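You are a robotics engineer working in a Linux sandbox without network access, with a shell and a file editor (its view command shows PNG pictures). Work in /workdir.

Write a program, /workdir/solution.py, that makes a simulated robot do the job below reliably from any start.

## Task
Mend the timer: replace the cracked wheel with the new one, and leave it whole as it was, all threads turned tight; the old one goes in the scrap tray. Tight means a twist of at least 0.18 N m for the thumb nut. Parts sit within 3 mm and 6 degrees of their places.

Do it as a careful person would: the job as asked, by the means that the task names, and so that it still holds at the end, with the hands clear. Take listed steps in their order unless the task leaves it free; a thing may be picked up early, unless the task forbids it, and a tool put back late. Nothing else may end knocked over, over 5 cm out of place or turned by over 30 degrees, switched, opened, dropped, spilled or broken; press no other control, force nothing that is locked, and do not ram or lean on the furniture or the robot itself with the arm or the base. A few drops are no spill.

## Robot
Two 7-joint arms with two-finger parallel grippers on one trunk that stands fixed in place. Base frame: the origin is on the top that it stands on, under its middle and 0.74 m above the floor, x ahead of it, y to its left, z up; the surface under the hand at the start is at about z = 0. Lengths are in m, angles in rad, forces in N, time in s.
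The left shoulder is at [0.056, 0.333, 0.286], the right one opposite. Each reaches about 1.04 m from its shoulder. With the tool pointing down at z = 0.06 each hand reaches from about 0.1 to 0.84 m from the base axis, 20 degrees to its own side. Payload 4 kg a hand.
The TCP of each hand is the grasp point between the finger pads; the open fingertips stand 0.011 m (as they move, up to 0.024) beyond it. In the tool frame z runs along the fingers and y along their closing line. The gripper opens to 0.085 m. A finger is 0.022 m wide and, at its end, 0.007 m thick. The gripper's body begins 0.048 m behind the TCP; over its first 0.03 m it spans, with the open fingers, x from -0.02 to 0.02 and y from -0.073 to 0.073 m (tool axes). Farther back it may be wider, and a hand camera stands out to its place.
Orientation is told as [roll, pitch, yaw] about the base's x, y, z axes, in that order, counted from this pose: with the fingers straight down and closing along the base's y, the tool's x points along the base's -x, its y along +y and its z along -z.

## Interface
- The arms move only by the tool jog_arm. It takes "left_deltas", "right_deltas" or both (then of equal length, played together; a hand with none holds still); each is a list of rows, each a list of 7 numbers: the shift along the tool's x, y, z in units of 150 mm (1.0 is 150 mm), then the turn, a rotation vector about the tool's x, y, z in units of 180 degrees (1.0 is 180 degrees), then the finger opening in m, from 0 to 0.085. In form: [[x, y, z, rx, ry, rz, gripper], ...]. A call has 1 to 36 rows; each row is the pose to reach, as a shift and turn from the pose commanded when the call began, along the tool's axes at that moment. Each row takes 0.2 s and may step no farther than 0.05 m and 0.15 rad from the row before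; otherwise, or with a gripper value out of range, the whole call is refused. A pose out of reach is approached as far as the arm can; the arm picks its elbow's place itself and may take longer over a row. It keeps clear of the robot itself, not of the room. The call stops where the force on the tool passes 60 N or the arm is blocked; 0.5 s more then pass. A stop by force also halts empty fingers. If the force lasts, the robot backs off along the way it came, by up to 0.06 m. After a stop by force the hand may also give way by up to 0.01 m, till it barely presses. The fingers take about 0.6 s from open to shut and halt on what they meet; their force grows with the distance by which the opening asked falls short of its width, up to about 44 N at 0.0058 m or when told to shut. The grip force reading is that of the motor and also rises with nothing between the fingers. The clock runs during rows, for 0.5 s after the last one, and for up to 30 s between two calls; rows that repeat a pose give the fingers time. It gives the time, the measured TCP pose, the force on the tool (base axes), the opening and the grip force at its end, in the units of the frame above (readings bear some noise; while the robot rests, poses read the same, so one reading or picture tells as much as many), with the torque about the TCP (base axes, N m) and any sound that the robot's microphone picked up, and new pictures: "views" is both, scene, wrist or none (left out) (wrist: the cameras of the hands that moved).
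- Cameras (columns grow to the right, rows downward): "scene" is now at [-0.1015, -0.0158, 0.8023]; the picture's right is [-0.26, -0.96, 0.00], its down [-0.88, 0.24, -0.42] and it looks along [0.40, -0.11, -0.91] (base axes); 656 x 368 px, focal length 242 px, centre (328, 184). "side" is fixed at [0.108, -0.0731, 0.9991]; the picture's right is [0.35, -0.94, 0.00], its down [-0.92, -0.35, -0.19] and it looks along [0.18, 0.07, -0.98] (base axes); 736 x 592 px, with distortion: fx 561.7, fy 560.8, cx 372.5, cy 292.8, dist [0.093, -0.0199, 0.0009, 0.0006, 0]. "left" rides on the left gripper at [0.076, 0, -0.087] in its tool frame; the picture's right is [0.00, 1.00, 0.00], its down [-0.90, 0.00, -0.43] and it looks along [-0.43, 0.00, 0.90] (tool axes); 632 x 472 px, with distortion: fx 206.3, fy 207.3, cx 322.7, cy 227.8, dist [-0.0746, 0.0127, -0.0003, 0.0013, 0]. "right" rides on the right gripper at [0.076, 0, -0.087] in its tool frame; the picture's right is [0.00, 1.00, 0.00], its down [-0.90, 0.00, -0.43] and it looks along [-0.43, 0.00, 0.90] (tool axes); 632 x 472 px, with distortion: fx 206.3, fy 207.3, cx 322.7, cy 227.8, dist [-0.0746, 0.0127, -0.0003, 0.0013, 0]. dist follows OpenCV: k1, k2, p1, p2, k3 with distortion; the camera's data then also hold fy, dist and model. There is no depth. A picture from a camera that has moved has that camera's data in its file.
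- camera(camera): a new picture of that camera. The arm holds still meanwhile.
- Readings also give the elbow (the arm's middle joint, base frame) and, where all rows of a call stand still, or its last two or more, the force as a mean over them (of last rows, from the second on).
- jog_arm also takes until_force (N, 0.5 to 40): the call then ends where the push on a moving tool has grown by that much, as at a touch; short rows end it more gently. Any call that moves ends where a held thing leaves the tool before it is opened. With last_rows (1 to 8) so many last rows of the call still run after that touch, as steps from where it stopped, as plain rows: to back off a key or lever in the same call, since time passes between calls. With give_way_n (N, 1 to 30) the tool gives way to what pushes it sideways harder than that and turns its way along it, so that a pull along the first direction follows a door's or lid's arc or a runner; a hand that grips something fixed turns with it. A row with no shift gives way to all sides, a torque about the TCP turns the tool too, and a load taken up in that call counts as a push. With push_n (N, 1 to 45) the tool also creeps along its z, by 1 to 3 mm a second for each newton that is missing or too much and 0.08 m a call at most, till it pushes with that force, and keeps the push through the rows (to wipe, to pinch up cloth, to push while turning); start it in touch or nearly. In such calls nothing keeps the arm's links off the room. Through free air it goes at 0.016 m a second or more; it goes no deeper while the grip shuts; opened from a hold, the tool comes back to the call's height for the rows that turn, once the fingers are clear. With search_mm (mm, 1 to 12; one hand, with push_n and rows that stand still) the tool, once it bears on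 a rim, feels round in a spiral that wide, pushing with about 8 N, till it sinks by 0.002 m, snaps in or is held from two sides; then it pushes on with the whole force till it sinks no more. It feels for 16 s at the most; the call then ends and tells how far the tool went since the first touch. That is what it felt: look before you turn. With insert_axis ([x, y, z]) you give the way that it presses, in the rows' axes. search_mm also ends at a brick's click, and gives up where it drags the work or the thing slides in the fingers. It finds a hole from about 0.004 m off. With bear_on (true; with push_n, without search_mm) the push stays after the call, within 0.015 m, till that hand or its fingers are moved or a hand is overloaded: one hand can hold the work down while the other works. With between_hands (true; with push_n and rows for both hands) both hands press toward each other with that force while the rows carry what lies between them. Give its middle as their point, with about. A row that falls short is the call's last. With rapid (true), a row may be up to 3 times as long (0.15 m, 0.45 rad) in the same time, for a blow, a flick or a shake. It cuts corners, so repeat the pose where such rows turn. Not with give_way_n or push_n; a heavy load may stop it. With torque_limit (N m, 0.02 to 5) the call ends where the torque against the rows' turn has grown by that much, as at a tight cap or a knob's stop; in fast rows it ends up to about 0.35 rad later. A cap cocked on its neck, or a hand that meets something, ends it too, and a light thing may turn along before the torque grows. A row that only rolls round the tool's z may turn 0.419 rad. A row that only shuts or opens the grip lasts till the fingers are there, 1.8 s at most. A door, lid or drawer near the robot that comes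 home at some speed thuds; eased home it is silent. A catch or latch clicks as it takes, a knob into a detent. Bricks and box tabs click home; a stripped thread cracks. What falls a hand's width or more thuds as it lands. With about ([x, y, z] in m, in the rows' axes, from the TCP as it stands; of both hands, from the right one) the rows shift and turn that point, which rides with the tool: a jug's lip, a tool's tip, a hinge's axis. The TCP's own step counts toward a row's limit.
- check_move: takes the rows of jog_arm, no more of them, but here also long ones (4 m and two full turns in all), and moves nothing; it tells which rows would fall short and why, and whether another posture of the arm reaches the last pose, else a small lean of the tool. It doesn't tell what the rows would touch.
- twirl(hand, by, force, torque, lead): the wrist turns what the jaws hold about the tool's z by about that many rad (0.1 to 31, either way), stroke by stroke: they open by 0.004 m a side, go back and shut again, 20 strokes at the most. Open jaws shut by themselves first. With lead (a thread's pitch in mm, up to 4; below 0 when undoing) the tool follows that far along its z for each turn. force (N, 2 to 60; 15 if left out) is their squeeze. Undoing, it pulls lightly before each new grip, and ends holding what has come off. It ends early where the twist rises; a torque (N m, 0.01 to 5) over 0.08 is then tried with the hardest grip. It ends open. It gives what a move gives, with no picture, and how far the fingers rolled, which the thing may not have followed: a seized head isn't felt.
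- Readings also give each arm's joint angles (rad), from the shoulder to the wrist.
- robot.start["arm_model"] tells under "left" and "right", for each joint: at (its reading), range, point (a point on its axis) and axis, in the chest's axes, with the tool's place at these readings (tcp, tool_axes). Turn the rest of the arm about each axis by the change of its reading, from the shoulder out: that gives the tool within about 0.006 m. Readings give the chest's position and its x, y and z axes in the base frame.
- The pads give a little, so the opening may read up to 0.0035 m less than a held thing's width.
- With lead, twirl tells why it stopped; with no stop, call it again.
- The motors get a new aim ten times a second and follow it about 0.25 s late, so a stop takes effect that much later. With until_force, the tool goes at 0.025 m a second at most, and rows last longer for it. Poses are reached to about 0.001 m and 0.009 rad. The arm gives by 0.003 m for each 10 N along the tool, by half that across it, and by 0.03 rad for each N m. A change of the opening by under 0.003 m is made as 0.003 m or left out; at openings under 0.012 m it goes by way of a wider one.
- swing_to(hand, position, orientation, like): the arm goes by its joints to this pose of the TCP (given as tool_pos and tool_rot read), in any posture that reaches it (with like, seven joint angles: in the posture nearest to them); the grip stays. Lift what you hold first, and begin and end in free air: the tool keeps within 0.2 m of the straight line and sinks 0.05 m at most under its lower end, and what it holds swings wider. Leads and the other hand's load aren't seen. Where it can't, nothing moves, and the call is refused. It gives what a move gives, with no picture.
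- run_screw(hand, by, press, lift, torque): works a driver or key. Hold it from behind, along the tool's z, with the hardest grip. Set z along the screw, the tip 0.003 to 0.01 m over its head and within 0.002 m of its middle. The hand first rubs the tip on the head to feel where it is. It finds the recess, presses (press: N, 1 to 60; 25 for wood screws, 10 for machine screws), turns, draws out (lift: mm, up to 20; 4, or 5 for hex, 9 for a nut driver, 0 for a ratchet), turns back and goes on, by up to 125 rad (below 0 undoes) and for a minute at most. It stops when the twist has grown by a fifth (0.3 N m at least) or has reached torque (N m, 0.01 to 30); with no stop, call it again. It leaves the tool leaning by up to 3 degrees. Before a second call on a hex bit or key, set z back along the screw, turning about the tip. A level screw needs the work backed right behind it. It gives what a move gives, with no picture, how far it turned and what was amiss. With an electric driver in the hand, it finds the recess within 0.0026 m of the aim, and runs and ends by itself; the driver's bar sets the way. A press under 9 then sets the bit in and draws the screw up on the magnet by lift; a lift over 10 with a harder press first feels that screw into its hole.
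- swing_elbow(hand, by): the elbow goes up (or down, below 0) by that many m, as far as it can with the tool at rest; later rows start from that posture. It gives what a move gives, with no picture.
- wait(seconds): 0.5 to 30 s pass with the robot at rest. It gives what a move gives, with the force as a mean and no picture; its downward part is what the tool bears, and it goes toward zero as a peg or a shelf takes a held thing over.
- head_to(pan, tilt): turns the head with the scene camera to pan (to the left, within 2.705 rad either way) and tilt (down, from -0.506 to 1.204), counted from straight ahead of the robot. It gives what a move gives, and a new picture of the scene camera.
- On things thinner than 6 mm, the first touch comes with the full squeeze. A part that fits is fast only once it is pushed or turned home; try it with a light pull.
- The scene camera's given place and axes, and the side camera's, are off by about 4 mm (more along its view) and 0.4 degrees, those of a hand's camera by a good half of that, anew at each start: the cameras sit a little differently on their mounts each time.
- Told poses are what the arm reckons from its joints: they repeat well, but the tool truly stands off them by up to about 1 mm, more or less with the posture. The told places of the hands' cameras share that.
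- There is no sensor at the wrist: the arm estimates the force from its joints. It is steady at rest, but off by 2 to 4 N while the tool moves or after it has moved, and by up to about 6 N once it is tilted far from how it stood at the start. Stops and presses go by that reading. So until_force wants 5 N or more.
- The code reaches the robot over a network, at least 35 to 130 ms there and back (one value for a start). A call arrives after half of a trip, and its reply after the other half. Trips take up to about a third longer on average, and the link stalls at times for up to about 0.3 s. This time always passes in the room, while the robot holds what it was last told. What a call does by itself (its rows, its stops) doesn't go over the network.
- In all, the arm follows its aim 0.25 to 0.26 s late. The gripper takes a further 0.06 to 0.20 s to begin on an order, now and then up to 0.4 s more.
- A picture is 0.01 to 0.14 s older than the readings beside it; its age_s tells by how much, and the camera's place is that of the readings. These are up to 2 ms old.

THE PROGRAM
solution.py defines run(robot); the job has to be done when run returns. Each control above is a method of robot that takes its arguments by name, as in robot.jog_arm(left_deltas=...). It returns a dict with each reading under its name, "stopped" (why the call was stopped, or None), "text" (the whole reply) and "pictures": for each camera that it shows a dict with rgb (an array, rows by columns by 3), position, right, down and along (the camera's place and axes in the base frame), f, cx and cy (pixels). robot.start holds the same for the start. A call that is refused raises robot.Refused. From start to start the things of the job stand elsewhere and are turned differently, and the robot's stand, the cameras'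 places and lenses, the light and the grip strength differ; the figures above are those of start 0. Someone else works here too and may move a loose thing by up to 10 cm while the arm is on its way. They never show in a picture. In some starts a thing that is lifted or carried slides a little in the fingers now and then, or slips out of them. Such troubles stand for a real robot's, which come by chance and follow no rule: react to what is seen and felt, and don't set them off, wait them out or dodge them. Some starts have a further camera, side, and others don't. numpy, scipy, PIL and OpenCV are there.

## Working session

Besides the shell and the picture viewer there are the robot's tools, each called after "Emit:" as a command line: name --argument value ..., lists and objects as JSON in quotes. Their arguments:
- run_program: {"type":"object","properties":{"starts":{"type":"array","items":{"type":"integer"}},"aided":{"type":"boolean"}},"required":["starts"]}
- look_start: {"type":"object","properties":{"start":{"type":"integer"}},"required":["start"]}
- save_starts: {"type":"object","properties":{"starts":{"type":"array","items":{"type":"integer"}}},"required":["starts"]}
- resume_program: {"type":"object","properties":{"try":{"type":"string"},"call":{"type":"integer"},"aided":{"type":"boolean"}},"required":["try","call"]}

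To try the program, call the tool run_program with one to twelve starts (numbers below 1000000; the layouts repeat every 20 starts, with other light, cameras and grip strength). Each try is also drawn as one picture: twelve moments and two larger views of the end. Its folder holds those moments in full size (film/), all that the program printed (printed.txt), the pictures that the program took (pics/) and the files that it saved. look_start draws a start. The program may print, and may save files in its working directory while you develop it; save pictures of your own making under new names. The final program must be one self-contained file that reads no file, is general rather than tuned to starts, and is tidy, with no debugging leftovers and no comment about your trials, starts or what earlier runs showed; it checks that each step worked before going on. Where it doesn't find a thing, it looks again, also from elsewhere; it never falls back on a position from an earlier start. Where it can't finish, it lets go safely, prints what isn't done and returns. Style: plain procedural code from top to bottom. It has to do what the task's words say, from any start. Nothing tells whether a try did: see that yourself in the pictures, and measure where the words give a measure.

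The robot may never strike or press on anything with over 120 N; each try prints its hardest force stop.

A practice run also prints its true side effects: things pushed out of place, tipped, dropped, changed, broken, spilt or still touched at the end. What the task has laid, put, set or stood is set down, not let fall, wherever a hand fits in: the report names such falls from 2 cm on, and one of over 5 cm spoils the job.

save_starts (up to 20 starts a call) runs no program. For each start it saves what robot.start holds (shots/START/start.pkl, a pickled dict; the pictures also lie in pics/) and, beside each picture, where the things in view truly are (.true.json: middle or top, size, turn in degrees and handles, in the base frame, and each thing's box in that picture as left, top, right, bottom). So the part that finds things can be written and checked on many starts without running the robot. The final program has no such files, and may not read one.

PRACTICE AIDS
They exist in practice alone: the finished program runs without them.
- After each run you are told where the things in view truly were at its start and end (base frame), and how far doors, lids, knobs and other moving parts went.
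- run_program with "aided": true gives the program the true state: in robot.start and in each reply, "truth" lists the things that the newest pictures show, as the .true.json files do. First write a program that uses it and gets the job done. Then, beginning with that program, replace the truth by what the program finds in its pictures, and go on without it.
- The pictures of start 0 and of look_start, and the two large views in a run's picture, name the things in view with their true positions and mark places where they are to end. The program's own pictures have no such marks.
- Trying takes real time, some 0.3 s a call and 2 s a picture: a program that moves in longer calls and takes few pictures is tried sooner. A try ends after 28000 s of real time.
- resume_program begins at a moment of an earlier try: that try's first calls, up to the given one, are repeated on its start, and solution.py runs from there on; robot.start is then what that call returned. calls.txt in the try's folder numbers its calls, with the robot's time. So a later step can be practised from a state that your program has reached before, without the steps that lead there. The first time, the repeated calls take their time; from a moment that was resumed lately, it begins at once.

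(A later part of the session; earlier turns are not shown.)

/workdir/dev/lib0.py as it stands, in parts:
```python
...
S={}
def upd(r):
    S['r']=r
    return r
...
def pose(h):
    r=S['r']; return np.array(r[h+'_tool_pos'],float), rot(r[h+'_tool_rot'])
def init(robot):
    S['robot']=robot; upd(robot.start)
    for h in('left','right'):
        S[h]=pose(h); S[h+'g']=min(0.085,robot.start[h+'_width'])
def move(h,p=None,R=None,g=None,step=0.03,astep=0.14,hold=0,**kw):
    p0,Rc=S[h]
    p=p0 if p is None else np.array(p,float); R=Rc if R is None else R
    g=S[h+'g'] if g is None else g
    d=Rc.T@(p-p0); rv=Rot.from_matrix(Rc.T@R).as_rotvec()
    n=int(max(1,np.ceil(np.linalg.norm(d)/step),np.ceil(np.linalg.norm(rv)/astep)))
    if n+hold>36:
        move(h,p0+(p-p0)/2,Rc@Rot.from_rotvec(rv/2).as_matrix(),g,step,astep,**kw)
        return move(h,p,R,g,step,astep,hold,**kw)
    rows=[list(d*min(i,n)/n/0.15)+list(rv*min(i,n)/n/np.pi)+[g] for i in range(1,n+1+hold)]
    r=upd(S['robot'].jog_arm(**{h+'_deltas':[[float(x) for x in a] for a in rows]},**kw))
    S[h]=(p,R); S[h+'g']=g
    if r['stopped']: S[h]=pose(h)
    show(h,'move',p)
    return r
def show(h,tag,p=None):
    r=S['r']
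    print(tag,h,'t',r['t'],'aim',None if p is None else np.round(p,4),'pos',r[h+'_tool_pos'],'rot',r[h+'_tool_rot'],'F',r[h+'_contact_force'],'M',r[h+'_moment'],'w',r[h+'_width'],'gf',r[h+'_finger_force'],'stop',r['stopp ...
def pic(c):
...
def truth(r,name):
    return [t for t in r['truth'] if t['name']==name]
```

Emit:
run_program --starts '[0]' --aided true

```text
start 0: the program ran to its end; ended at 79 s after 57 calls; force stops 0; side effects: meter chassis was pushed out of place; picture: runs/003_start0/film.png
truly, at the start (base frame, m): timer bridge middle [0.24, 0.1, 0.05], turned -90.0 degrees; ratchet gear middle [0.24, 0.145, 0.037], turned -90.0 degrees; new wheel middle [0.372, -0.067, 0.007], turned 174.0 degrees; timer gear middle [0.24, 0.053, 0.037], turned -90.0 degrees; thumb nut middle [0.24, 0.18, 0.061], turned -90.0 degrees; thumb nut middle [0.24, 0.02, 0.061], turned -90.0 degrees; winding knob middle [0.24, 0.1, 0.066], turned -90.0 degrees; cracked wheel middle [0.24, 0.1, 0.037], turned -90.0 degrees; meter scrap top [0.27, -0.23, 0.004], turned -90.0 degrees; leaflet middle [0.586, 0.009, 0.133], turned -87.0 degrees; scrap tray middle [0.27, -0.23, 0.015], turned -90.0 degrees; token timer chassis middle [0.24, 0.1, 0.034], turned -90.0 degrees
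truly, at the end (base frame, m): timer bridge middle [0.294, 0.292, 0.05], turned -90.0 degrees; ratchet gear middle [0.294, 0.336, 0.037], turned -90.0 degrees; new wheel middle [0.372, -0.067, 0.007], turned 174.0 degrees; timer gear middle [0.294, 0.245, 0.037], turned -90.0 degrees; thumb nut middle [0.294, 0.372, 0.061], turned -90.0 degrees; thumb nut middle [0.294, 0.212, 0.061], turned -90.0 degrees; winding knob middle [0.294, 0.292, 0.067], turned -90.0 degrees; cracked wheel middle [0.294, 0.292, 0.037], turned -90.0 degrees; meter scrap top [0.27, -0.23, 0.004], turned -90.0 degrees; scrap tray middle [0.27, -0.23, 0.015], turned -90.0 degrees; token timer chassis middle [0.294, 0.292, 0.034], turned -90.0 degrees; leaflet middle [0.586, 0.009, 0.133], turned -87.0 degrees; repairs book middle [0.6, 0.62, 0.007], turned -10.0 degrees
 joints allow a turn about the tool's z of: [5.236, -1.396]", 'heard: pop', 'stops so far: 1', "stopped in row 6 (right hand): the force on the tool changed by as much as was asked; the commanded pose now lies on the row's line, as far along as the tool got"]
    TRUE timer bridge [0.294, 0.292, 0.05] -90.0 0 [0.046, 0.054]
    TRUE thumb nut [0.294, 0.372, 0.061] -90.0 0 [0.054, 0.068]
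    TRUE thumb nut [0.294, 0.212, 0.061] -90.0 0 [0.054, 0.068]
    TRUE winding knob [0.294, 0.293, 0.075] -90.0 1 [0.064, 0.087]
move right t 71.6 aim [0.296  0.2946 0.0884] pos [0.2957, 0.2934, 0.0858] rot [-0.07, 0.04, 0.003] F [0.8, 0.7, -0.6] M [-0.07, -0.16, 0.05] w 0.0504 gf 0.1 stop None
    TRUE timer bridge [0.294, 0.292, 0.05] -90.0 0 [0.046, 0.054]
    TRUE thumb nut [0.294, 0.372, 0.061] -90.0 0 [0.054, 0.068]
    TRUE thumb nut [0.294, 0.212, 0.061] -90.0 0 [0.054, 0.068]
    TRUE winding knob [0.294, 0.292, 0.067] -90.0 0 [0.056, 0.078]
move right t 72.6 aim [0.3  0.3  0.12] pos [0.2991, 0.2977, 0.1074] rot [-0.07, 0.04, 0.005] F [1.1, 1.2, -1.7] M [-0.05, 0.16, 0.05] w 0.0504 gf 0.0 stop None
    TRUE timer bridge [0.294, 0.292, 0.05] -90.0 0 [0.046, 0.054]
    TRUE thumb nut [0.294, 0.372, 0.061] -90.0 0 [0.054, 0.068]
    TRUE thumb nut [0.294, 0.212, 0.061] -90.0 0 [0.054, 0.068]
    TRUE winding knob [0.294, 0.292, 0.067] -90.0 0 [0.056, 0.078]
move right t 75.2 aim [0.24 0.02 0.12] pos [0.2392, 0.0187, 0.1101] rot [-0.066, 0.038, 0.003] F [0.2, 0.2, -0.5] M [0.06, -0.07, -0.1] w 0.0404 gf 0.0 stop None
move right t 76.6 aim [0.24  0.02  0.081] pos [0.2392, 0.0185, 0.0698] rot [-0.072, 0.042, 0.005] F [1.0, 1.2, 0.1] M [-0.1, -0.12, 0.04] w 0.0404 gf 0.0 stop None
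    TRUE timer bridge [0.294, 0.292, 0.05] -90.0 0 [0.046, 0.054]
    TRUE thumb nut [0.294, 0.372, 0.061] -90.0 0 [0.054, 0.068]
    TRUE thumb nut [0.294, 0.212, 0.061] -90.0 0 [0.054, 0.068]
    TRUE winding knob [0.294, 0.292, 0.067] -90.0 0 [0.056, 0.078]
twirl right t 79.0 aim None pos [0.2393, 0.0184, 0.0699] rot [-0.07, 0.04, 0.005] F [1.0, 1.2, 0.0] M [-0.09, -0.14, 0.04] w 0.0 gf 30.2 stop the jaws are shut, and hold nothing
   TEXT ['t: 79.0', 'right_mean force: [1.01, 1.31, 0.05]', 'right_joint angles: [0.766, 0.653, -0.469, 1.918, 0.401, 0.75, 1.674]', 'stops so far: 1', 'fingers rolled: 0.0', 'strokes: 0', 'stopped: the jaws are shut, and hold nothing']
    TRUE thumb nut [0.294, 0.372, 0.061] -90.0 0 [0.054, 0.068]
    TRUE thumb nut [0.294, 0.212, 0.061] -90.0 0 [0.054, 0.068]
```

```bash
cd /workdir; cut -c1-420 runs/003_start0/printed.txt | head -90
```

```text
move right t 1.4 aim [ 0.35 -0.05  0.33] pos [0.3496, -0.0497, 0.3301] rot [-0.002, -0.002, 0.0] F [2.1, 2.1, -1.9] M [-0.11, 0.14, 0.09] w 0.0853 gf 0.2 stop None
move left t 3.9 aim [0.35 0.55 0.33] pos [0.3496, 0.5501, 0.3303] rot [-0.004, 0.0, 0.002] F [-0.3, -2.0, 0.8] M [0.27, 0.01, -0.1] w 0.0853 gf 0.0 stop None
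move right t 7.1 aim [0.3  0.3  0.25] pos [0.2997, 0.3004, 0.2506] rot [-0.002, 0.0, 0.0] F [0.2, 0.0, -1.5] M [0.02, -0.27, 0.0] w 0.0853 gf 0.1 stop None
move right t 9.2 aim [0.3  0.3  0.05] pos [0.3002, 0.3002, 0.0499] rot [0.0, 0.0, -0.002] F [0.1, 0.9, 0.2] M [-0.04, -0.14, -0.11] w 0.0853 gf 0.1 stop None
move right t 10.7 aim [0.3   0.3   0.032] pos [0.3, 0.3002, 0.0316] rot [0.0, 0.0, 0.0] F [0.6, 0.4, -2.4] M [0.01, 0.09, -0.01] w 0.0853 gf 0.1 stop None
move right t 16.1 aim [0.3 0.3 0. ] pos [0.3001, 0.3, 0.0107] rot [0.0, 0.0, 0.0] F [0.1, 0.8, -0.9] M [-0.24, -0.15, 0.08] w 0.0853 gf 0.1 stop stopped in row 25 (right hand): the force on the tool changed by as much as was asked; the commanded pose now lies on the row's line, as far along as the tool got
   TEXT ['t: 16.1', 'right_joint angles: [1.079, 1.206, -0.382, 0.812, 0.386, 1.178, 1.765]', "right joints allow a turn about the tool's z of: [5.236, -1.396]", "stopped in row 25 (right hand): the force on the tool changed by as much as was asked; the commanded pose now lies on the row's line, as far along as the tool got"]
rest right t 17.2 aim None pos [0.3002, 0.3001, 0.0107] rot [0.0, 0.0, 0.0] F [0.3, 0.8, -0.6] M [-0.23, -0.15, 0.09] w 0.0853 gf 0.5 stop None
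move right t 17.9 aim [0.3   0.3   0.032] pos [0.2997, 0.3006, 0.032] rot [0.0, 0.002, 0.0] F [-0.5, 1.6, -2.0] M [-0.12, -0.13, -0.03] w 0.0853 gf 0.0 stop None
move right t 19.7 aim [0.3   0.3   0.032] pos [0.2997, 0.3006, 0.0319] rot [0.0, 0.002, 0.0] F [-0.3, 1.7, -1.2] M [-0.16, -0.08, 0.0] w 0.0604 gf 0.0 stop None
move right t 23.6 aim [0.3 0.3 0. ] pos [0.3, 0.3005, 0.0186] rot [0.0, 0.002, 0.0] F [0.4, 1.8, 1.1] M [-0.31, -0.2, -0.06] w 0.0604 gf 0.0 stop stopped in row 17 (right hand): the force on the tool changed by as much as was asked; the commanded pose now lies on the row's line, as far along as the tool got
   TEXT ['t: 23.6', 'right_joint angles: [1.08, 1.197, -0.386, 0.805, 0.384, 1.194, 1.766]', "right joints allow a turn about the tool's z of: [5.236, -1.396]", "stopped in row 17 (right hand): the force on the tool changed by as much as was asked; the commanded pose now lies on the row's line, as far along as the tool got"]
rest right t 24.6 aim None pos [0.3, 0.3006, 0.0186] rot [0.0, 0.002, 0.0] F [0.6, 1.9, 0.8] M [-0.32, -0.18, -0.06] w 0.0604 gf 0.4 stop None
move right t 25.4 aim [0.3   0.3   0.032] pos [0.3, 0.2993, 0.0318] rot [0.0, 0.002, 0.0] F [-0.1, 1.1, 0.1] M [0.15, -0.19, 0.15] w 0.0604 gf 0.1 stop None
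move right t 26.9 aim [0.3   0.3   0.032] pos [0.3001, 0.3001, 0.0322] rot [0.001, 0.002, -0.002] F [0.0, 0.9, -0.7] M [0.04, -0.26, 0.12] w 0.0524 gf 0.1 stop None
move right t 30.5 aim [0.3 0.3 0. ] pos [0.3001, 0.2998, 0.0204] rot [0.0, 0.002, -0.002] F [0.4, 0.5, 1.2] M [-0.02, -0.15, 0.18] w 0.0524 gf 0.3 stop stopped in row 15 (right hand): the force on the tool changed by as much as was asked; the commanded pose now lies on the row's line, as far along as the tool got
   TEXT ['t: 30.5', 'right_joint angles: [1.079, 1.192, -0.386, 0.81, 0.384, 1.194, 1.765]', "right joints allow a turn about the tool's z of: [5.236, -1.396]", "stopped in row 15 (right hand): the force on the tool changed by as much as was asked; the commanded pose now lies on the row's line, as far along as the tool got"]
rest right t 31.6 aim None pos [0.3001, 0.2999, 0.0204] rot [0.0, 0.002, -0.002] F [0.4, 0.3, 1.5] M [-0.03, -0.17, 0.18] w 0.0524 gf 0.2 stop None
move right t 32.5 aim [0.3   0.3   0.032] pos [0.2997, 0.2993, 0.0324] rot [0.001, 0.002, -0.002] F [0.8, 0.9, -1.4] M [0.06, 0.02, 0.17] w 0.0524 gf 0.0 stop None
move right t 34.1 aim [0.3   0.3   0.032] pos [0.2998, 0.2996, 0.032] rot [0.001, 0.002, -0.002] F [1.5, 0.8, -1.1] M [0.0, 0.03, -0.04] w 0.0404 gf 0.1 stop None
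move right t 37.5 aim [0.3 0.3 0. ] pos [0.2997, 0.2999, 0.0226] rot [0.0, 0.002, -0.002] F [1.2, 2.1, 0.7] M [-0.41, 0.03, 0.13] w 0.0404 gf 0.5 stop stopped in row 14 (right hand): the force on the tool changed by as much as was asked; the commanded pose now lies on the row's line, as far along as the tool got
   TEXT ['t: 37.5', 'right_joint angles: [1.079, 1.19, -0.387, 0.808, 0.384, 1.197, 1.765]', "right joints allow a turn about the tool's z of: [5.236, -1.396]", "stopped in row 14 (right hand): the force on the tool changed by as much as was asked; the commanded pose now lies on the row's line, as far along as the tool got"]
rest right t 38.5 aim None pos [0.2998, 0.3, 0.0226] rot [0.001, 0.002, -0.002] F [1.4, 2.2, 0.3] M [-0.4, 0.04, 0.14] w 0.0404 gf 0.1 stop None
move right t 39.3 aim [0.3   0.3   0.032] pos [0.2995, 0.3004, 0.0319] rot [0.001, 0.002, -0.002] F [0.8, -0.2, -0.6] M [0.06, -0.19, -0.21] w 0.0404 gf 0.1 stop None
move right t 40.8 aim [0.3   0.3   0.032] pos [0.3006, 0.3002, 0.0318] rot [0.001, 0.002, -0.002] F [0.7, 0.0, -0.1] M [-0.1, 0.03, -0.07] w 0.0264 gf 0.1 stop None
move right t 43.7 aim [0.3 0.3 0. ] pos [0.3004, 0.2996, 0.0236] rot [0.0, 0.002, -0.002] F [1.0, -1.2, 2.0] M [0.1, -0.02, 0.24] w 0.0264 gf 0.5 stop stopped in row 12 (right hand): the force on the tool changed by as much as was asked; the commanded pose now lies on the row's line, as far along as the tool got
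   TEXT ['t: 43.7', 'right_joint angles: [1.077, 1.189, -0.389, 0.808, 0.384, 1.199, 1.766]', "right joints allow a turn about the tool's z of: [5.236, -1.396]", "stopped in row 12 (right hand): the force on the tool changed by as much as was asked; the commanded pose now lies on the row's line, as far along as the tool got"]
rest right t 44.8 aim None pos [0.3004, 0.2998, 0.0237] rot [0.001, 0.002, -0.002] F [1.1, -0.9, 1.6] M [0.13, -0.03, 0.24] w 0.0264 gf 0.0 stop None
move right t 45.5 aim [0.3   0.3   0.032] pos [0.2992, 0.3008, 0.0322] rot [0.001, 0.002, -0.002] F [-0.7, -0.6, -2.0] M [0.11, -0.3, -0.05] w 0.0264 gf 0.0 stop None
move right t 46.9 aim [0.3  0.3  0.13] pos [0.2998, 0.3006, 0.1305] rot [0.003, 0.002, 0.0] F [0.2, -0.5, -2.5] M [0.18, -0.19, 0.09] w 0.0604 gf 0.1 stop None
move right t 48.8 aim [0.24 0.1  0.13] pos [0.24, 0.1002, 0.1302] rot [0.005, 0.0, 0.0] F [-0.3, 0.9, -1.6] M [-0.01, -0.15, 0.24] w 0.0604 gf 0.1 stop None
move right t 50.4 aim [0.24  0.1   0.082] pos [0.2401, 0.1002, 0.082] rot [0.002, 0.002, 0.0] F [-0.7, 1.5, -0.4] M [-0.11, -0.19, 0.12] w 0.0604 gf 0.0 stop None
    TRUE timer bridge [0.24, 0.1, 0.05] -90.0 0 [0.046, 0.054]
    TRUE thumb nut [0.24, 0.18, 0.061] -90.0 0 [0.054, 0.068]
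    TRUE thumb nut [0.24, 0.02, 0.061] -90.0 0 [0.054, 0.068]
    TRUE winding knob [0.24, 0.1, 0.066] -90.0 0 [0.055, 0.077]
move right t 52.1 aim [0.24  0.1   0.082] pos [0.2401, 0.0998, 0.0819] rot [0.0, 0.002, 0.0] F [-0.8, 1.4, -0.1] M [-0.09, -0.07, 0.16] w 0.0356 gf 43.7 stop None
   TEXT ['t: 52.1', 'right_mean force: [-0.77, 1.44, -0.09]', 'right_joint angles: [0.883, 0.7, -0.445, 1.738, 0.396, 0.796, 1.623]', "right joints allow a turn about the tool's z of: [5.76, -2.094]"]
    TRUE timer bridge [0.24, 0.1, 0.05] -90.0 0 [0.046, 0.054]
    TRUE thumb nut [0.24, 0.18, 0.061] -90.0 0 [0.054, 0.068]
    TRUE thumb nut [0.24, 0.02, 0.061] -90.0 0 [0.054, 0.068]
    TRUE winding knob [0.24, 0.1, 0.066] -90.0 0 [0.055, 0.077]
move right t 53.1 aim [0.24  0.1   0.084] pos [0.2401, 0.0998, 0.082] rot [0.0, 0.002, 0.0] F [-0.4, 2.9, -5.6] M [-0.07, -0.09, 0.16] w 0.0356 gf 43.6 stop None
   TEXT ['t: 53.1', 'right_joint angles: [0.881, 0.7, -0.445, 1.738, 0.396, 0.796, 1.623]', "right joints allow a turn about the tool's z of: [5.76, -2.094]"]
    TRUE winding knob [0.24, 0.1, 0.066] -90.0 0 [0.055, 0.077]
    TRUE token timer chassis [0.24, 0.1, 0.034] -90.0 0 [0.0, 0.067]
move right t 53.9 aim [0.24  0.1   0.086] pos [0.2401, 0.0998, 0.082] rot [0.0, 0.002, 0.0] F [0.0, 3.8, -11.2] M [-0.05, -0.1, 0.16] w 0.0356 gf 43.5 stop None
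   TEXT ['t: 53.9', 'right_joint angles: [0.881, 0.698, -0.447, 1.738, 0.396, 0.796, 1.623]', "right joints allow a turn about the tool's z of: [5.76, -2.094]"]
    TRUE winding knob [0.24, 0.1, 0.066] -90.0 0 [0.055, 0.077]
    TRUE token timer chassis [0.24, 0.1, 0.034] -90.0 0 [0.0, 0.067]
move right t 54.9 aim [0.24  0.1   0.088] pos [0.2401, 0.0998, 0.082] rot [0.0, 0.002, 0.0] F [0.2, 4.8, -16.4] M [-0.02, -0.12, 0.16] w 0.0356 gf 44.1 stop None
   TEXT ['t: 54.9', 'right_joint angles: [0.881, 0.7, -0.447, 1.738, 0.396, 0.796, 1.623]', "right joints allow a turn about the tool's z of: [5.76, -2.094]"]
    TRUE winding knob [0.24, 0.1, 0.066] -90.0 0 [0.055, 0.077]
    TRUE token timer chassis [0.24, 0.1, 0.034] -90.0 0 [0.0, 0.067]
move right t 55.9 aim [0.24  0.1   0.091] pos [0.2398, 0.0995, 0.0827] rot [-0.005, 0.005, -0.002] F [-0.9, 0.6, -22.2] M [0.04, -0.24, -0.07] w 0.0356 gf 43.7 stop None
   TEXT ['t: 55.9', 'right_joint angles: [0.88, 0.7, -0.449, 1.733, 0.393, 0.805, 1.627]', "right joints allow a turn about the tool's z of: [5.76, -2.094]"]
    TRUE winding knob [0.24, 0.099, 0.067] -90.0 0 [0.056, 0.078]
    TRUE token timer chassis [0.24, 0.099, 0.034] -90.0 0 [0.0, 0.068]
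move right t 57.1 aim [0.24  0.1   0.095] pos [0.2393, 0.0991, 0.0865] rot [-0.005, 0.007, -0.002] F [-0.2, 0.7, -22.8] M [0.03, -0.19, 0.16] w 0.0356 gf 43.5 stop None
   TEXT ['t: 57.1', 'right_joint angles: [0.878, 0.693, -0.454, 1.731, 0.389, 0.815, 1.628]', "right joints allow a turn about the tool's z of: [5.76, -2.094]"]
    TRUE winding knob [0.239, 0.099, 0.071] -90.0 0 [0.06, 0.082]
    TRUE token timer chassis [0.239, 0.099, 0.038] -90.0 0 [0.004, 0.072]
move right t 59.1 aim [0.24 0.1  0.1 ] pos [0.2404, 0.0997, 0.1002] rot [-0.004, 0.005, -0.002] F [0.0, 1.5, -23.0] M [-0.03, -0.01, -0.22] w 0.0356 gf 43.5 stop None
   TEXT ['t: 59.1', 'right_joint angles: [0.871, 0.672, -0.461, 1.716, 0.374, 0.848, 1.644]', "right joints allow a turn about the tool's z of: [5.76, -2.094]"]
    TRUE winding knob [0.24, 0.1, 0.084] -91.0 0 [0.073, 0.095]
    TRUE token timer chassis [0.24, 0.1, 0.052] -91.0 0 [0.017, 0.086]
move right t 61.7 aim [0.24 0.1  0.12] pos [0.2401, 0.1002, 0.12] rot [-0.004, 0.005, 0.0] F [0.8, 0.7, -24.4] M [0.01, -0.07, -0.12] w 0.0356 gf 43.3 stop None
   TEXT ['t: 61.7', 'right_joint angles: [0.86, 0.642, -0.48, 1.695, 0.356, 0.899, 1.658]', "right joints allow a turn about the tool's z of: [5.76, -2.094]"]
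    TRUE winding knob [0.24, 0.1, 0.104] -91.0 0 [0.093, 0.115]
    TRUE token timer chassis [0.24, 0.1, 0.071] -91.0 0 [0.037, 0.106]
move right t 65.5 aim [0.3  0.3  0.12] pos [0.293, 0.2886, 0.0809] rot [-0.061, 0.036, 0.0] F [1.4, 0.5, -14.8] M [0.33, -0.17, -0.13] w 0.0356 gf 43.3 stop stopped in row 11 (right hand): the arm was blocked; the commanded pose is now the measured one
move right t 67.2 aim [0.3  0.3  0.04] pos [0.2958, 0.2938, 0.0784] rot [-0.07, 0.04, 0.004] F [-10.6, -24.8, 38.7] M [-0.17, -0.25, -0.07] w 0.036 gf 43.1 stop None
move right t 69.0 aim [0.3  0.3  0.02] pos [0.296, 0.2946, 0.0884] rot [-0.066, 0.04, 0.004] F [0.4, -1.1, 1.6] M [-0.12, -0.07, -0.02] w 0.0356 gf 42.9 stop stopped in row 6 (right hand): the force on the tool changed by as much as was asked; the commanded pose now lies on the row's line, as far along as the tool got
   TEXT ['t: 69.0', 'right_joint angles: [1.098, 1.178, -0.414, 0.614, 0.363, 1.47, 1.815]', "right joints allow a turn about the tool's z of: [5.236, -1.396]", 'heard: pop', 'stops so far: 1', "stopped in row 6 (right hand): the force on the tool changed by as much as was asked; the commanded pose now lies on the row's line, as far along as the tool got"]
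    TRUE timer bridge [0.294, 0.292, 0.05] -90.0 0 [0.046, 0.054]
    TRUE thumb nut [0.294, 0.372, 0.061] -90.0 0 [0.054, 0.068]
    TRUE thumb nut [0.294, 0.212, 0.061] -90.0 0 [0.054, 0.068]
    TRUE winding knob [0.294, 0.293, 0.075] -90.0 1 [0.064, 0.087]
move right t 71.6 aim [0.296  0.2946 0.0884] pos [0.2957, 0.2934, 0.0858] rot [-0.07, 0.04, 0.003] F [0.8, 0.7, -0.6] M [-0.07, -0.16, 0.05] w 0.0504 gf 0.1 stop None
    TRUE timer bridge [0.294, 0.292, 0.05] -90.0 0 [0.046, 0.054]
    TRUE thumb nut [0.294, 0.372, 0.061] -90.0 0 [0.054, 0.068]
    TRUE thumb nut [0.294, 0.212, 0.061] -90.0 0 [0.054, 0.068]
    TRUE winding knob [0.294, 0.292, 0.067] -90.0 0 [0.056, 0.078]
move right t 72.6 aim [0.3  0.3  0.12] pos [0.2991, 0.2977, 0.1074] rot [-0.07, 0.04, 0.005] F [1.1, 1.2, -1.7] M [-0.05, 0.16, 0.05] w 0.0504 gf 0.0 stop None
    TRUE timer bridge [0.294, 0.292, 0.05] -90.0 0 [0.046, 0.054]
    TRUE thumb nut [0.294, 0.372, 0.061] -90.0 0 [0.054, 0.068]
    TRUE thumb nut [0.294, 0.212, 0.061] -90.0 0 [0.054, 0.068]
    TRUE winding knob [0.294, 0.292, 0.067] -90.0 0 [0.056, 0.078]
move right t 75.2 aim [0.24 0.02 0.12] pos [0.2392, 0.0187, 0.1101] rot [-0.066, 0.038, 0.003] F [0.2, 0.2, -0.5] M [0.06, -0.07, -0.1] w 0.0404 gf 0.0 stop None
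move right t 76.6 aim [0.24  0.02  0.081] pos [0.2392, 0.0185, 0.0698] rot [-0.072, 0.042, 0.005] F [1.0, 1.2, 0.1] M [-0.1, -0.12, 0.04] w 0.0404 gf 0.0 stop None
```

View /workdir/runs/003_start0/film.png

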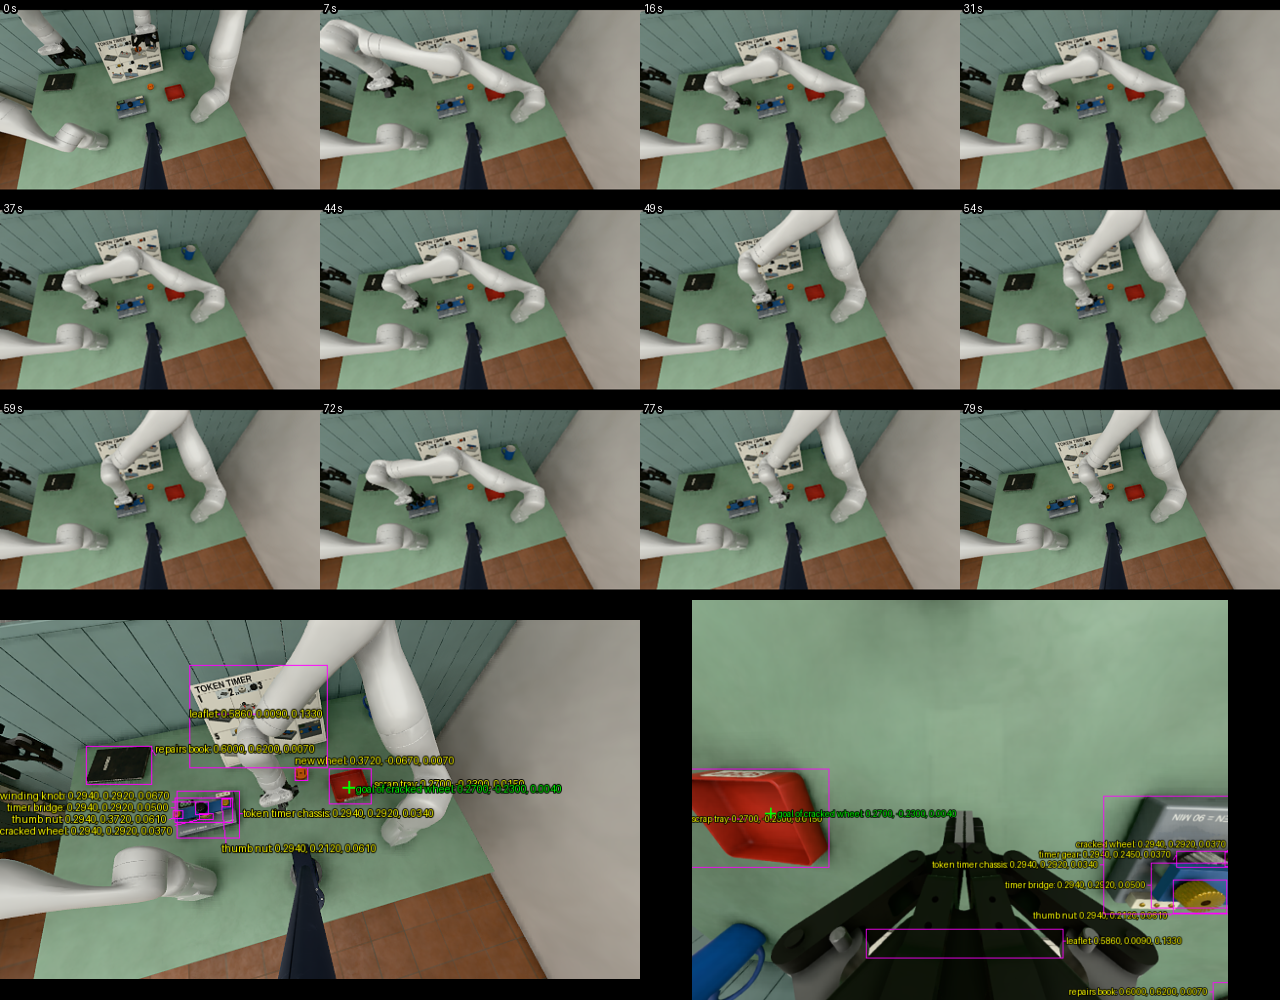

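```bash
cd /workdir; cat > dev/kin.py <<'E'
import numpy as np, pickle
from scipy.spatial.transform import Rotation as Rot
from scipy.optimize import least_squares
R0=np.diag([-1.,1.,-1.])
st=pickle.load(open('/workdir/shots/0/start.pkl','rb'))
CH=np.array(st['chest position'])
def fk(h,q):
    m=st['arm_model'][h]; R=np.eye(3); t=np.zeros(3); pts=[]
    for a,p,ax,qi in zip(m['at'],m['point'],m['axis'],q):
        p=np.array(p); pts.append(R@p+t+CH)
        Ri=Rot.from_rotvec(np.array(ax)/np.linalg.norm(ax)*(qi-a)).as_matrix()
        t=t+R@(p-Ri@p); R=R@Ri
    return R@np.array(m['tcp'])+t+CH, R@np.array(m['tool_axes']).T, np.array(pts)
def ik(h,p,R,q0):
    m=st['arm_model'][h]; lo,hi=np.array(m['range']).T
    def f(q):
        a,B,_=fk(h,q); return np.r_[(a-p)*10,Rot.from_matrix(B@R.T).as_rotvec(),0.003*(q-q0)]
    s=least_squares(f,np.clip(q0,lo+1e-3,hi-1e-3),bounds=(lo,hi))
    return s.x,np.linalg.norm(s.fun[:6])
def track(h,path,q0):
    q=np.array(q0)
    for p,R in path:
        a,B,_=fk(h,q); rv=Rot.from_matrix(R@B.T).as_rotvec()
        for s in np.linspace(0,1,7)[1:]:
            q,e=ik(h,a+(p-a)*s,Rot.from_rotvec(rv*s).as_matrix()@B,q)
    return q,e
def Rz(a): return Rot.from_euler('z',a,degrees=True).as_matrix()
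def Ry(a): return Rot.from_euler('y',a,degrees=True).as_matrix()
if __name__=='__main__':
    np.set_printoptions(precision=2,suppress=True,linewidth=200)
    for c in [(0.19,0.1),(0.19,0.2),(0.24,0.05),(0.24,0.15),(0.29,0.1),(0.29,0.15)]:
        print(c)
        for yaw in (0,-90,-180,57):
            q,e=track('right',[(np.array([*c,0.08]),Rz(yaw/2)@R0),(np.array([*c,0.08]),Rz(yaw)@R0)],st['arm_model']['right']['at']); print('  R',yaw,q,round(e,3),fk('right',q)[2][3])
        for az,t,spin in ((57,45,-90),(57,45,-135),(57,45,0),(57,45,90),(57,45,180)):
            R=Rz(az)@Ry(t)@Rz(spin)@R0
            u=-R[:,2]; P=np.array([c[0],c[1]+0.042,0.06])+0.024*u
            q,e=track('left',[(P+0.1*u,Rz(az)@Ry(t/2)@Rz((spin-az)/2)@R0),(P,R)],st['arm_model']['left']['at']); print('  L',az,t,spin,q,round(e,3),'elbow',fk('left',q)[2][3],'cam',P+R@[0.076,0,-0.087]-[*c,0])
E
python3 dev/kin.py
```

```text
(0.19, 0.1)
  R 0 [ 1.05  0.65 -0.34  1.8   0.31  0.74  1.59] 0.0 [ 0.19 -0.11  0.62]
  R -90 [ 1.3   0.62  0.04  1.81 -0.04  0.71  0.33] 0.0 [ 0.13 -0.1   0.63]
  R -180 [ 1.55  0.64  0.42  1.82 -0.36  0.75 -0.94] 0.0 [ 0.07 -0.08  0.62]
  R 57 [ 0.9   0.71 -0.58  1.8   0.52  0.79  2.4 ] 0.0 [ 0.23 -0.12  0.61]
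  L 57 45 -90 [-0.84  1.36 -1.36  2.45  0.96  0.67  2.51] 0.0 elbow [0.33 0.64 0.38] cam [-0.02  0.15  0.14]
  L 57 45 -135 [-0.85  1.59 -1.57  2.45  1.11  0.94  3.05] 0.0 elbow [0.33 0.65 0.28] cam [0.02 0.17 0.1 ]
  L 57 45 0 [-0.73  1.04 -1.03  2.46  0.35  0.4   1.64] 0.0 elbow [0.32 0.58 0.5 ] cam [0.01 0.06 0.19]
  L 57 45 90 [-0.59  0.88 -0.77  2.46 -0.28  0.4   0.76] 0.0 elbow [0.32 0.52 0.56] cam [0.11 0.07 0.14]
  L 57 45 180 [-0.4   0.77 -0.48  2.47 -0.7   0.52 -0.32] 0.0 elbow [0.32 0.45 0.59] cam [0.07 0.15 0.08]
(0.19, 0.2)
  R 0 [ 1.14  0.82 -0.33  1.44  0.3   0.94  1.59] 0.0 [ 0.19 -0.05  0.57]
  R -90 [ 1.35  0.79  0.04  1.45 -0.03  0.91  0.27] 0.0 [ 0.13 -0.04  0.58]
  R -180 [ 1.56  0.81  0.41  1.46 -0.36  0.95 -1.05] 0.0 [ 0.07 -0.02  0.57]
  R 57 [ 1.02  0.87 -0.56  1.43  0.51  0.99  2.43] 0.0 [ 0.23 -0.06  0.56]
  L 57 45 -90 [-1.22  1.5  -1.49  2.38  0.85  1.09  2.78] 0.0 elbow [0.19 0.73 0.32] cam [-0.02  0.15  0.14]
  L 57 45 -135 [-1.06  2.06 -2.06  2.39  0.97  1.69  3.05] 0.0 elbow [0.23 0.66 0.09] cam [0.02 0.17 0.1 ]
  L 57 45 0 [-1.12  1.08 -1.08  2.39  0.46  0.74  1.8 ] 0.0 elbow [0.21 0.67 0.49] cam [0.01 0.06 0.19]
  L 57 45 90 [-0.9   0.84 -0.68  2.39 -0.03  0.66  0.84] 0.0 elbow [0.25 0.58 0.57] cam [0.11 0.07 0.14]
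  L 57 45 180 [-0.65  0.73 -0.33  2.4  -0.37  0.72 -0.3 ] 0.0 elbow [0.28 0.5  0.6 ] cam [0.07 0.15 0.08]
(0.24, 0.05)
  R 0 [ 0.89  0.61 -0.34  1.9   0.3   0.68  1.73] 0.0 [ 0.21 -0.15  0.63]
  R -90 [ 1.16  0.57  0.05  1.91 -0.04  0.66  0.49] 0.0 [ 0.16 -0.12  0.64]
  R -180 [ 1.42  0.6   0.43  1.92 -0.37  0.7  -0.77] 0.0 [ 0.1  -0.09  0.63]
  R 57 [ 0.73  0.66 -0.58  1.9   0.52  0.74  2.53] 0.0 [ 0.25 -0.16  0.62]
  L 57 45 -90 [-0.67  1.36 -1.37  2.29  0.91  0.68  2.5 ] 0.0 elbow [0.38 0.59 0.38] cam [-0.02  0.15  0.14]
  L 57 45 -135 [-0.68  1.59 -1.57  2.29  1.11  0.93  3.05] 0.0 elbow [0.38 0.6  0.29] cam [0.02 0.17 0.1 ]
  L 57 45 0 [-0.57  1.08 -1.06  2.29  0.32  0.45  1.56] 0.0 elbow [0.36 0.54 0.49] cam [0.01 0.06 0.19]
  L 57 45 90 [-0.44  0.91 -0.8   2.29 -0.29  0.45  0.63] 0.0 elbow [0.35 0.48 0.55] cam [0.11 0.07 0.14]
  L 57 45 180 [-0.23  0.78 -0.49  2.3  -0.73  0.59 -0.48] 0.0 elbow [0.34 0.4  0.59] cam [0.07 0.15 0.08]
(0.24, 0.15)
  R 0 [ 1.01  0.76 -0.33  1.57  0.3   0.86  1.69] 0.0 [ 0.22 -0.09  0.59]
  R -90 [ 1.24  0.73  0.05  1.58 -0.04  0.84  0.4 ] 0.0 [ 0.16 -0.07  0.6 ]
  R -180 [ 1.47  0.75  0.42  1.59 -0.37  0.88 -0.9 ] 0.0 [ 0.1  -0.04  0.59]
  R 57 [ 0.88  0.81 -0.57  1.56  0.51  0.92  2.52] 0.0 [ 0.26 -0.1   0.58]
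  L 57 45 -90 [-1.    1.45 -1.45  2.28  0.84  0.97  2.73] 0.0 elbow [0.28 0.69 0.34] cam [-0.02  0.15  0.14]
  L 57 45 -135 [-0.89  1.99 -1.98  2.28  1.09  1.57  3.05] 0.0 elbow [0.29 0.64 0.12] cam [0.02 0.17 0.1 ]
  L 57 45 0 [-0.9   1.09 -1.08  2.28  0.38  0.69  1.73] 0.0 elbow [0.28 0.63 0.48] cam [0.01 0.06 0.19]
  L 57 45 90 [-0.71  0.87 -0.72  2.29 -0.14  0.65  0.75] 0.0 elbow [0.3  0.54 0.56] cam [0.11 0.07 0.14]
  L 57 45 180 [-0.47  0.75 -0.37  2.29 -0.49  0.74 -0.4 ] 0.0 elbow [0.31 0.46 0.6 ] cam [0.07 0.15 0.08]
(0.29, 0.1)
  R 0 [ 0.87  0.72 -0.33  1.66  0.3   0.81  1.81] 0.0 [ 0.24 -0.12  0.6 ]
  R -90 [ 1.11  0.68  0.06  1.68 -0.05  0.78  0.54] 0.0 [ 0.18 -0.09  0.61]
  R -180 [ 1.35  0.71  0.44  1.69 -0.38  0.83 -0.75] 0.0 [ 0.13 -0.06  0.6 ]
  R 57 [ 0.73  0.77 -0.57  1.66  0.51  0.87  2.63] 0.0 [ 0.28 -0.14  0.59]
  L 57 45 -90 [-0.81  1.44 -1.44  2.13  0.82  0.94  2.71] 0.0 elbow [0.34 0.64 0.35] cam [-0.02  0.15  0.14]
  L 57 45 -135 [-0.71  1.97 -1.98  2.14  1.17  1.54  3.05] 0.0 elbow [0.35 0.59 0.13] cam [0.02 0.17 0.1 ]
  L 57 45 0 [-0.72  1.12 -1.09  2.14  0.35  0.7   1.66] 0.0 elbow [0.34 0.59 0.47] cam [0.01 0.06 0.19]
  L 57 45 90 [-0.55  0.91 -0.75  2.14 -0.18  0.67  0.64] 0.0 elbow [0.34 0.51 0.55] cam [0.11 0.07 0.14]
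  L 57 45 180 [-0.31  0.78 -0.39  2.15 -0.56  0.78 -0.53] 0.0 elbow [0.34 0.43 0.59] cam [0.07 0.15 0.08]
(0.29, 0.15)
  R 0 [ 0.93  0.79 -0.33  1.49  0.3   0.9   1.79] 0.0 [ 0.24 -0.09  0.58]
  R -90 [ 1.15  0.76  0.05  1.5  -0.05  0.88  0.49] 0.0 [ 0.18 -0.07  0.59]
  R -180 [ 1.37  0.79  0.43  1.51 -0.38  0.92 -0.83] 0.0 [ 0.13 -0.04  0.58]
  R 57 [ 0.81  0.84 -0.56  1.49  0.51  0.96  2.63] 0.0 [ 0.28 -0.11  0.57]
  L 57 45 -90 [-0.95  1.47 -1.46  2.12  0.8   1.06  2.81] 0.0 elbow [0.29 0.68 0.33] cam [-0.02  0.15  0.14]
  L 57 45 -135 [-0.75  2.11 -2.19  2.12  1.14  1.81  3.05] 0.0 elbow [0.32 0.59 0.07] cam [0.02 0.17 0.1 ]
  L 57 45 0 [-0.86  1.13 -1.1   2.12  0.37  0.81  1.74] 0.0 elbow [0.3  0.62 0.47] cam [0.01 0.06 0.19]
  L 57 45 90 [-0.67  0.9  -0.72  2.13 -0.12  0.76  0.7 ] 0.0 elbow [0.31 0.54 0.55] cam [0.11 0.07 0.14]
  L 57 45 180 [-0.42  0.77 -0.35  2.14 -0.46  0.85 -0.48] 0.0 elbow [0.32 0.45 0.59] cam [0.07 0.15 0.08]
```

```bash
cd /workdir; python3 - <<'E'
s=open('dev/lib0.py').read()
s=s.replace("    if r['stopped']: S[h]=pose(h)\n","    if r['stopped']: S[h]=(pose(h)[0],R)\n")
s=s.replace("print(tag,h,","log(tag,h,").replace("'stop',r['stopped'])","'stop',(r['stopped'] or '')[:90],[l for l in r['text'].split('\\n') if not l.startswith(('t:','left','chest','head','right','stopped'))])")
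s+='''
def log(*a):
    with open('log.txt','a') as f: print(*a,file=f)
def Rz(a): return Rot.from_euler('z',a,degrees=True).as_matrix()
def Ry(a): return Rot.from_euler('y',a,degrees=True).as_matrix()
def tr(names=('thumb nut','winding knob','timer bridge'),cam='right'):
    r=S['robot'].camera(camera=cam); out={}
    for t in r['truth']:
        if t['name'] in names: log('    TRUE',t['name'],t['centre'],t['yaw'],t['tilt'])
        out.setdefault(t['name'],[]).append(t)
    return out
def act(h,name,**kw):
    r=upd(getattr(S['robot'],name)(**kw)); S[h]=(pose(h)[0],S[h][1]); show(h,name); return r
'''
open('dev/lib0.py','w').write(s)
E
cat > dev/e3.py <<'E'
def run(robot):
    init(robot)
    h='right'
    c=np.array(truth(robot.start,'winding knob')[0]['centre'])*[1,1,0]
    move(h,c+[0.03,-0.1,0.33])
    R=Rz(60)@Ry(40)@Rz(-70)@R0; u=-R[:,2]
    P=c+[0,0.044,0.060]+0.024*u
    move('left',P+[0.02,0.1,0.22],g=0.0)
    move('left',P+[0,0,0.1],R)
    move('left',P+[0,0,0.01],step=0.02)
    move('left',P+[0,0,-0.015],step=0.002,until_force=6); robot.camera(camera='side')
    log(S['r']['left_joint angles'],S['r']['left_elbow'])
    move(h,c+[0,0,0.14],Rz(55)@R0,g=0.05)
    move(h,c+[0,0,0.082],step=0.01); tr(); robot.camera(camera='side'); robot.camera(camera='left')
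    log(S['r']['right_joint angles'],S['r']['right_elbow'])
    show('left','')
    for i in range(3):
        move('left',S['left'][0]+[0,0,-0.002],step=0.001,hold=2)
    move(h,g=0.0)
    for i in range(10):
        r=move(h,S[h][0]+[0,0,0.002],step=0.002); show('left','   '); 
        if 'pop' in r['text']: break
    tr(('winding knob','token timer chassis'))
    move(h,c+[0,0,0.13],step=0.01); tr(('winding knob','token timer chassis'))
    move('left',P+[0,0,0.02],step=0.004)
    move('left',P+[0.02,0.1,0.1])
    move('left',[0.35,0.55,0.33],R0)
    move(h,c+[0,0,0.13],R0); tr()
    move(h,c+[-0.04,-0.17,0.13])
    move(h,c+[-0.04,-0.17,0.04],step=0.02)
    r=move(h,c+[-0.04,-0.17,0.02],step=0.001,until_force=5); tr()
    move(h,g=0.05); tr()
    move(h,c+[-0.04,-0.17,0.12],g=0.05); tr()
    move(h,c+[0,-0.08,0.12],g=0.04)
    move(h,c+[0,-0.08,0.081],step=0.01); tr()
    for i in range(10):
        r=act(h,'twirl',hand=h,by=-3.14,force=30,lead=-1.5); tr(('thumb nut',))
        if r['right_width']<0.027: break
E
cat dev/lib0.py dev/e3.py > solution.py
```

```text
(no output)
```

Emit:
run_program --starts '[8]' --aided true

```text
start 8: the program ran to its end; ended at 267 s after 59 calls; force stops 0; side effects: none; picture: runs/004_start8/film.png
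truly, at the start (base frame, m): timer bridge middle [0.29, 0.1, 0.05], turned -90.0 degrees; ratchet gear middle [0.29, 0.145, 0.037], turned -90.0 degrees; new wheel middle [0.158, -0.143, 0.007], turned 127.0 degrees; timer gear middle [0.29, 0.053, 0.037], turned -90.0 degrees; thumb nut middle [0.29, 0.18, 0.061], turned -90.0 degrees; thumb nut middle [0.29, 0.02, 0.061], turned -90.0 degrees; winding knob middle [0.29, 0.1, 0.066], turned -90.0 degrees; cracked wheel middle [0.29, 0.1, 0.037], turned -90.0 degrees; meter scrap top [0.349, -0.134, 0.004], turned 164.0 degrees; leaflet middle [0.514, 0.17, 0.133], turned -96.0 degrees; scrap tray middle [0.349, -0.134, 0.015], turned 164.0 degrees; token timer chassis middle [0.29, 0.1, 0.034], turned -90.0 degrees
truly, at the end (base frame, m): timer bridge middle [0.29, 0.1, 0.05], turned -90.0 degrees; ratchet gear middle [0.29, 0.145, 0.037], turned -90.0 degrees; new wheel middle [0.158, -0.143, 0.007], turned 127.0 degrees; timer gear middle [0.29, 0.053, 0.037], turned -90.0 degrees; thumb nut middle [0.29, 0.18, 0.061], turned -90.0 degrees; thumb nut middle [0.29, 0.02, 0.066], turned -101.0 degrees; winding knob middle [0.249, -0.069, 0.011], turned -145.0 degrees; cracked wheel middle [0.29, 0.1, 0.037], turned -90.0 degrees; meter scrap top [0.349, -0.134, 0.004], turned 164.0 degrees; token timer chassis middle [0.29, 0.1, 0.034], turned -90.0 degrees; scrap tray middle [0.349, -0.134, 0.015], turned 164.0 degrees; leaflet middle [0.514, 0.17, 0.133], turned -96.0 degrees; repairs book middle [0.65, 0.62, 0.007], turned -10.0 degrees
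```

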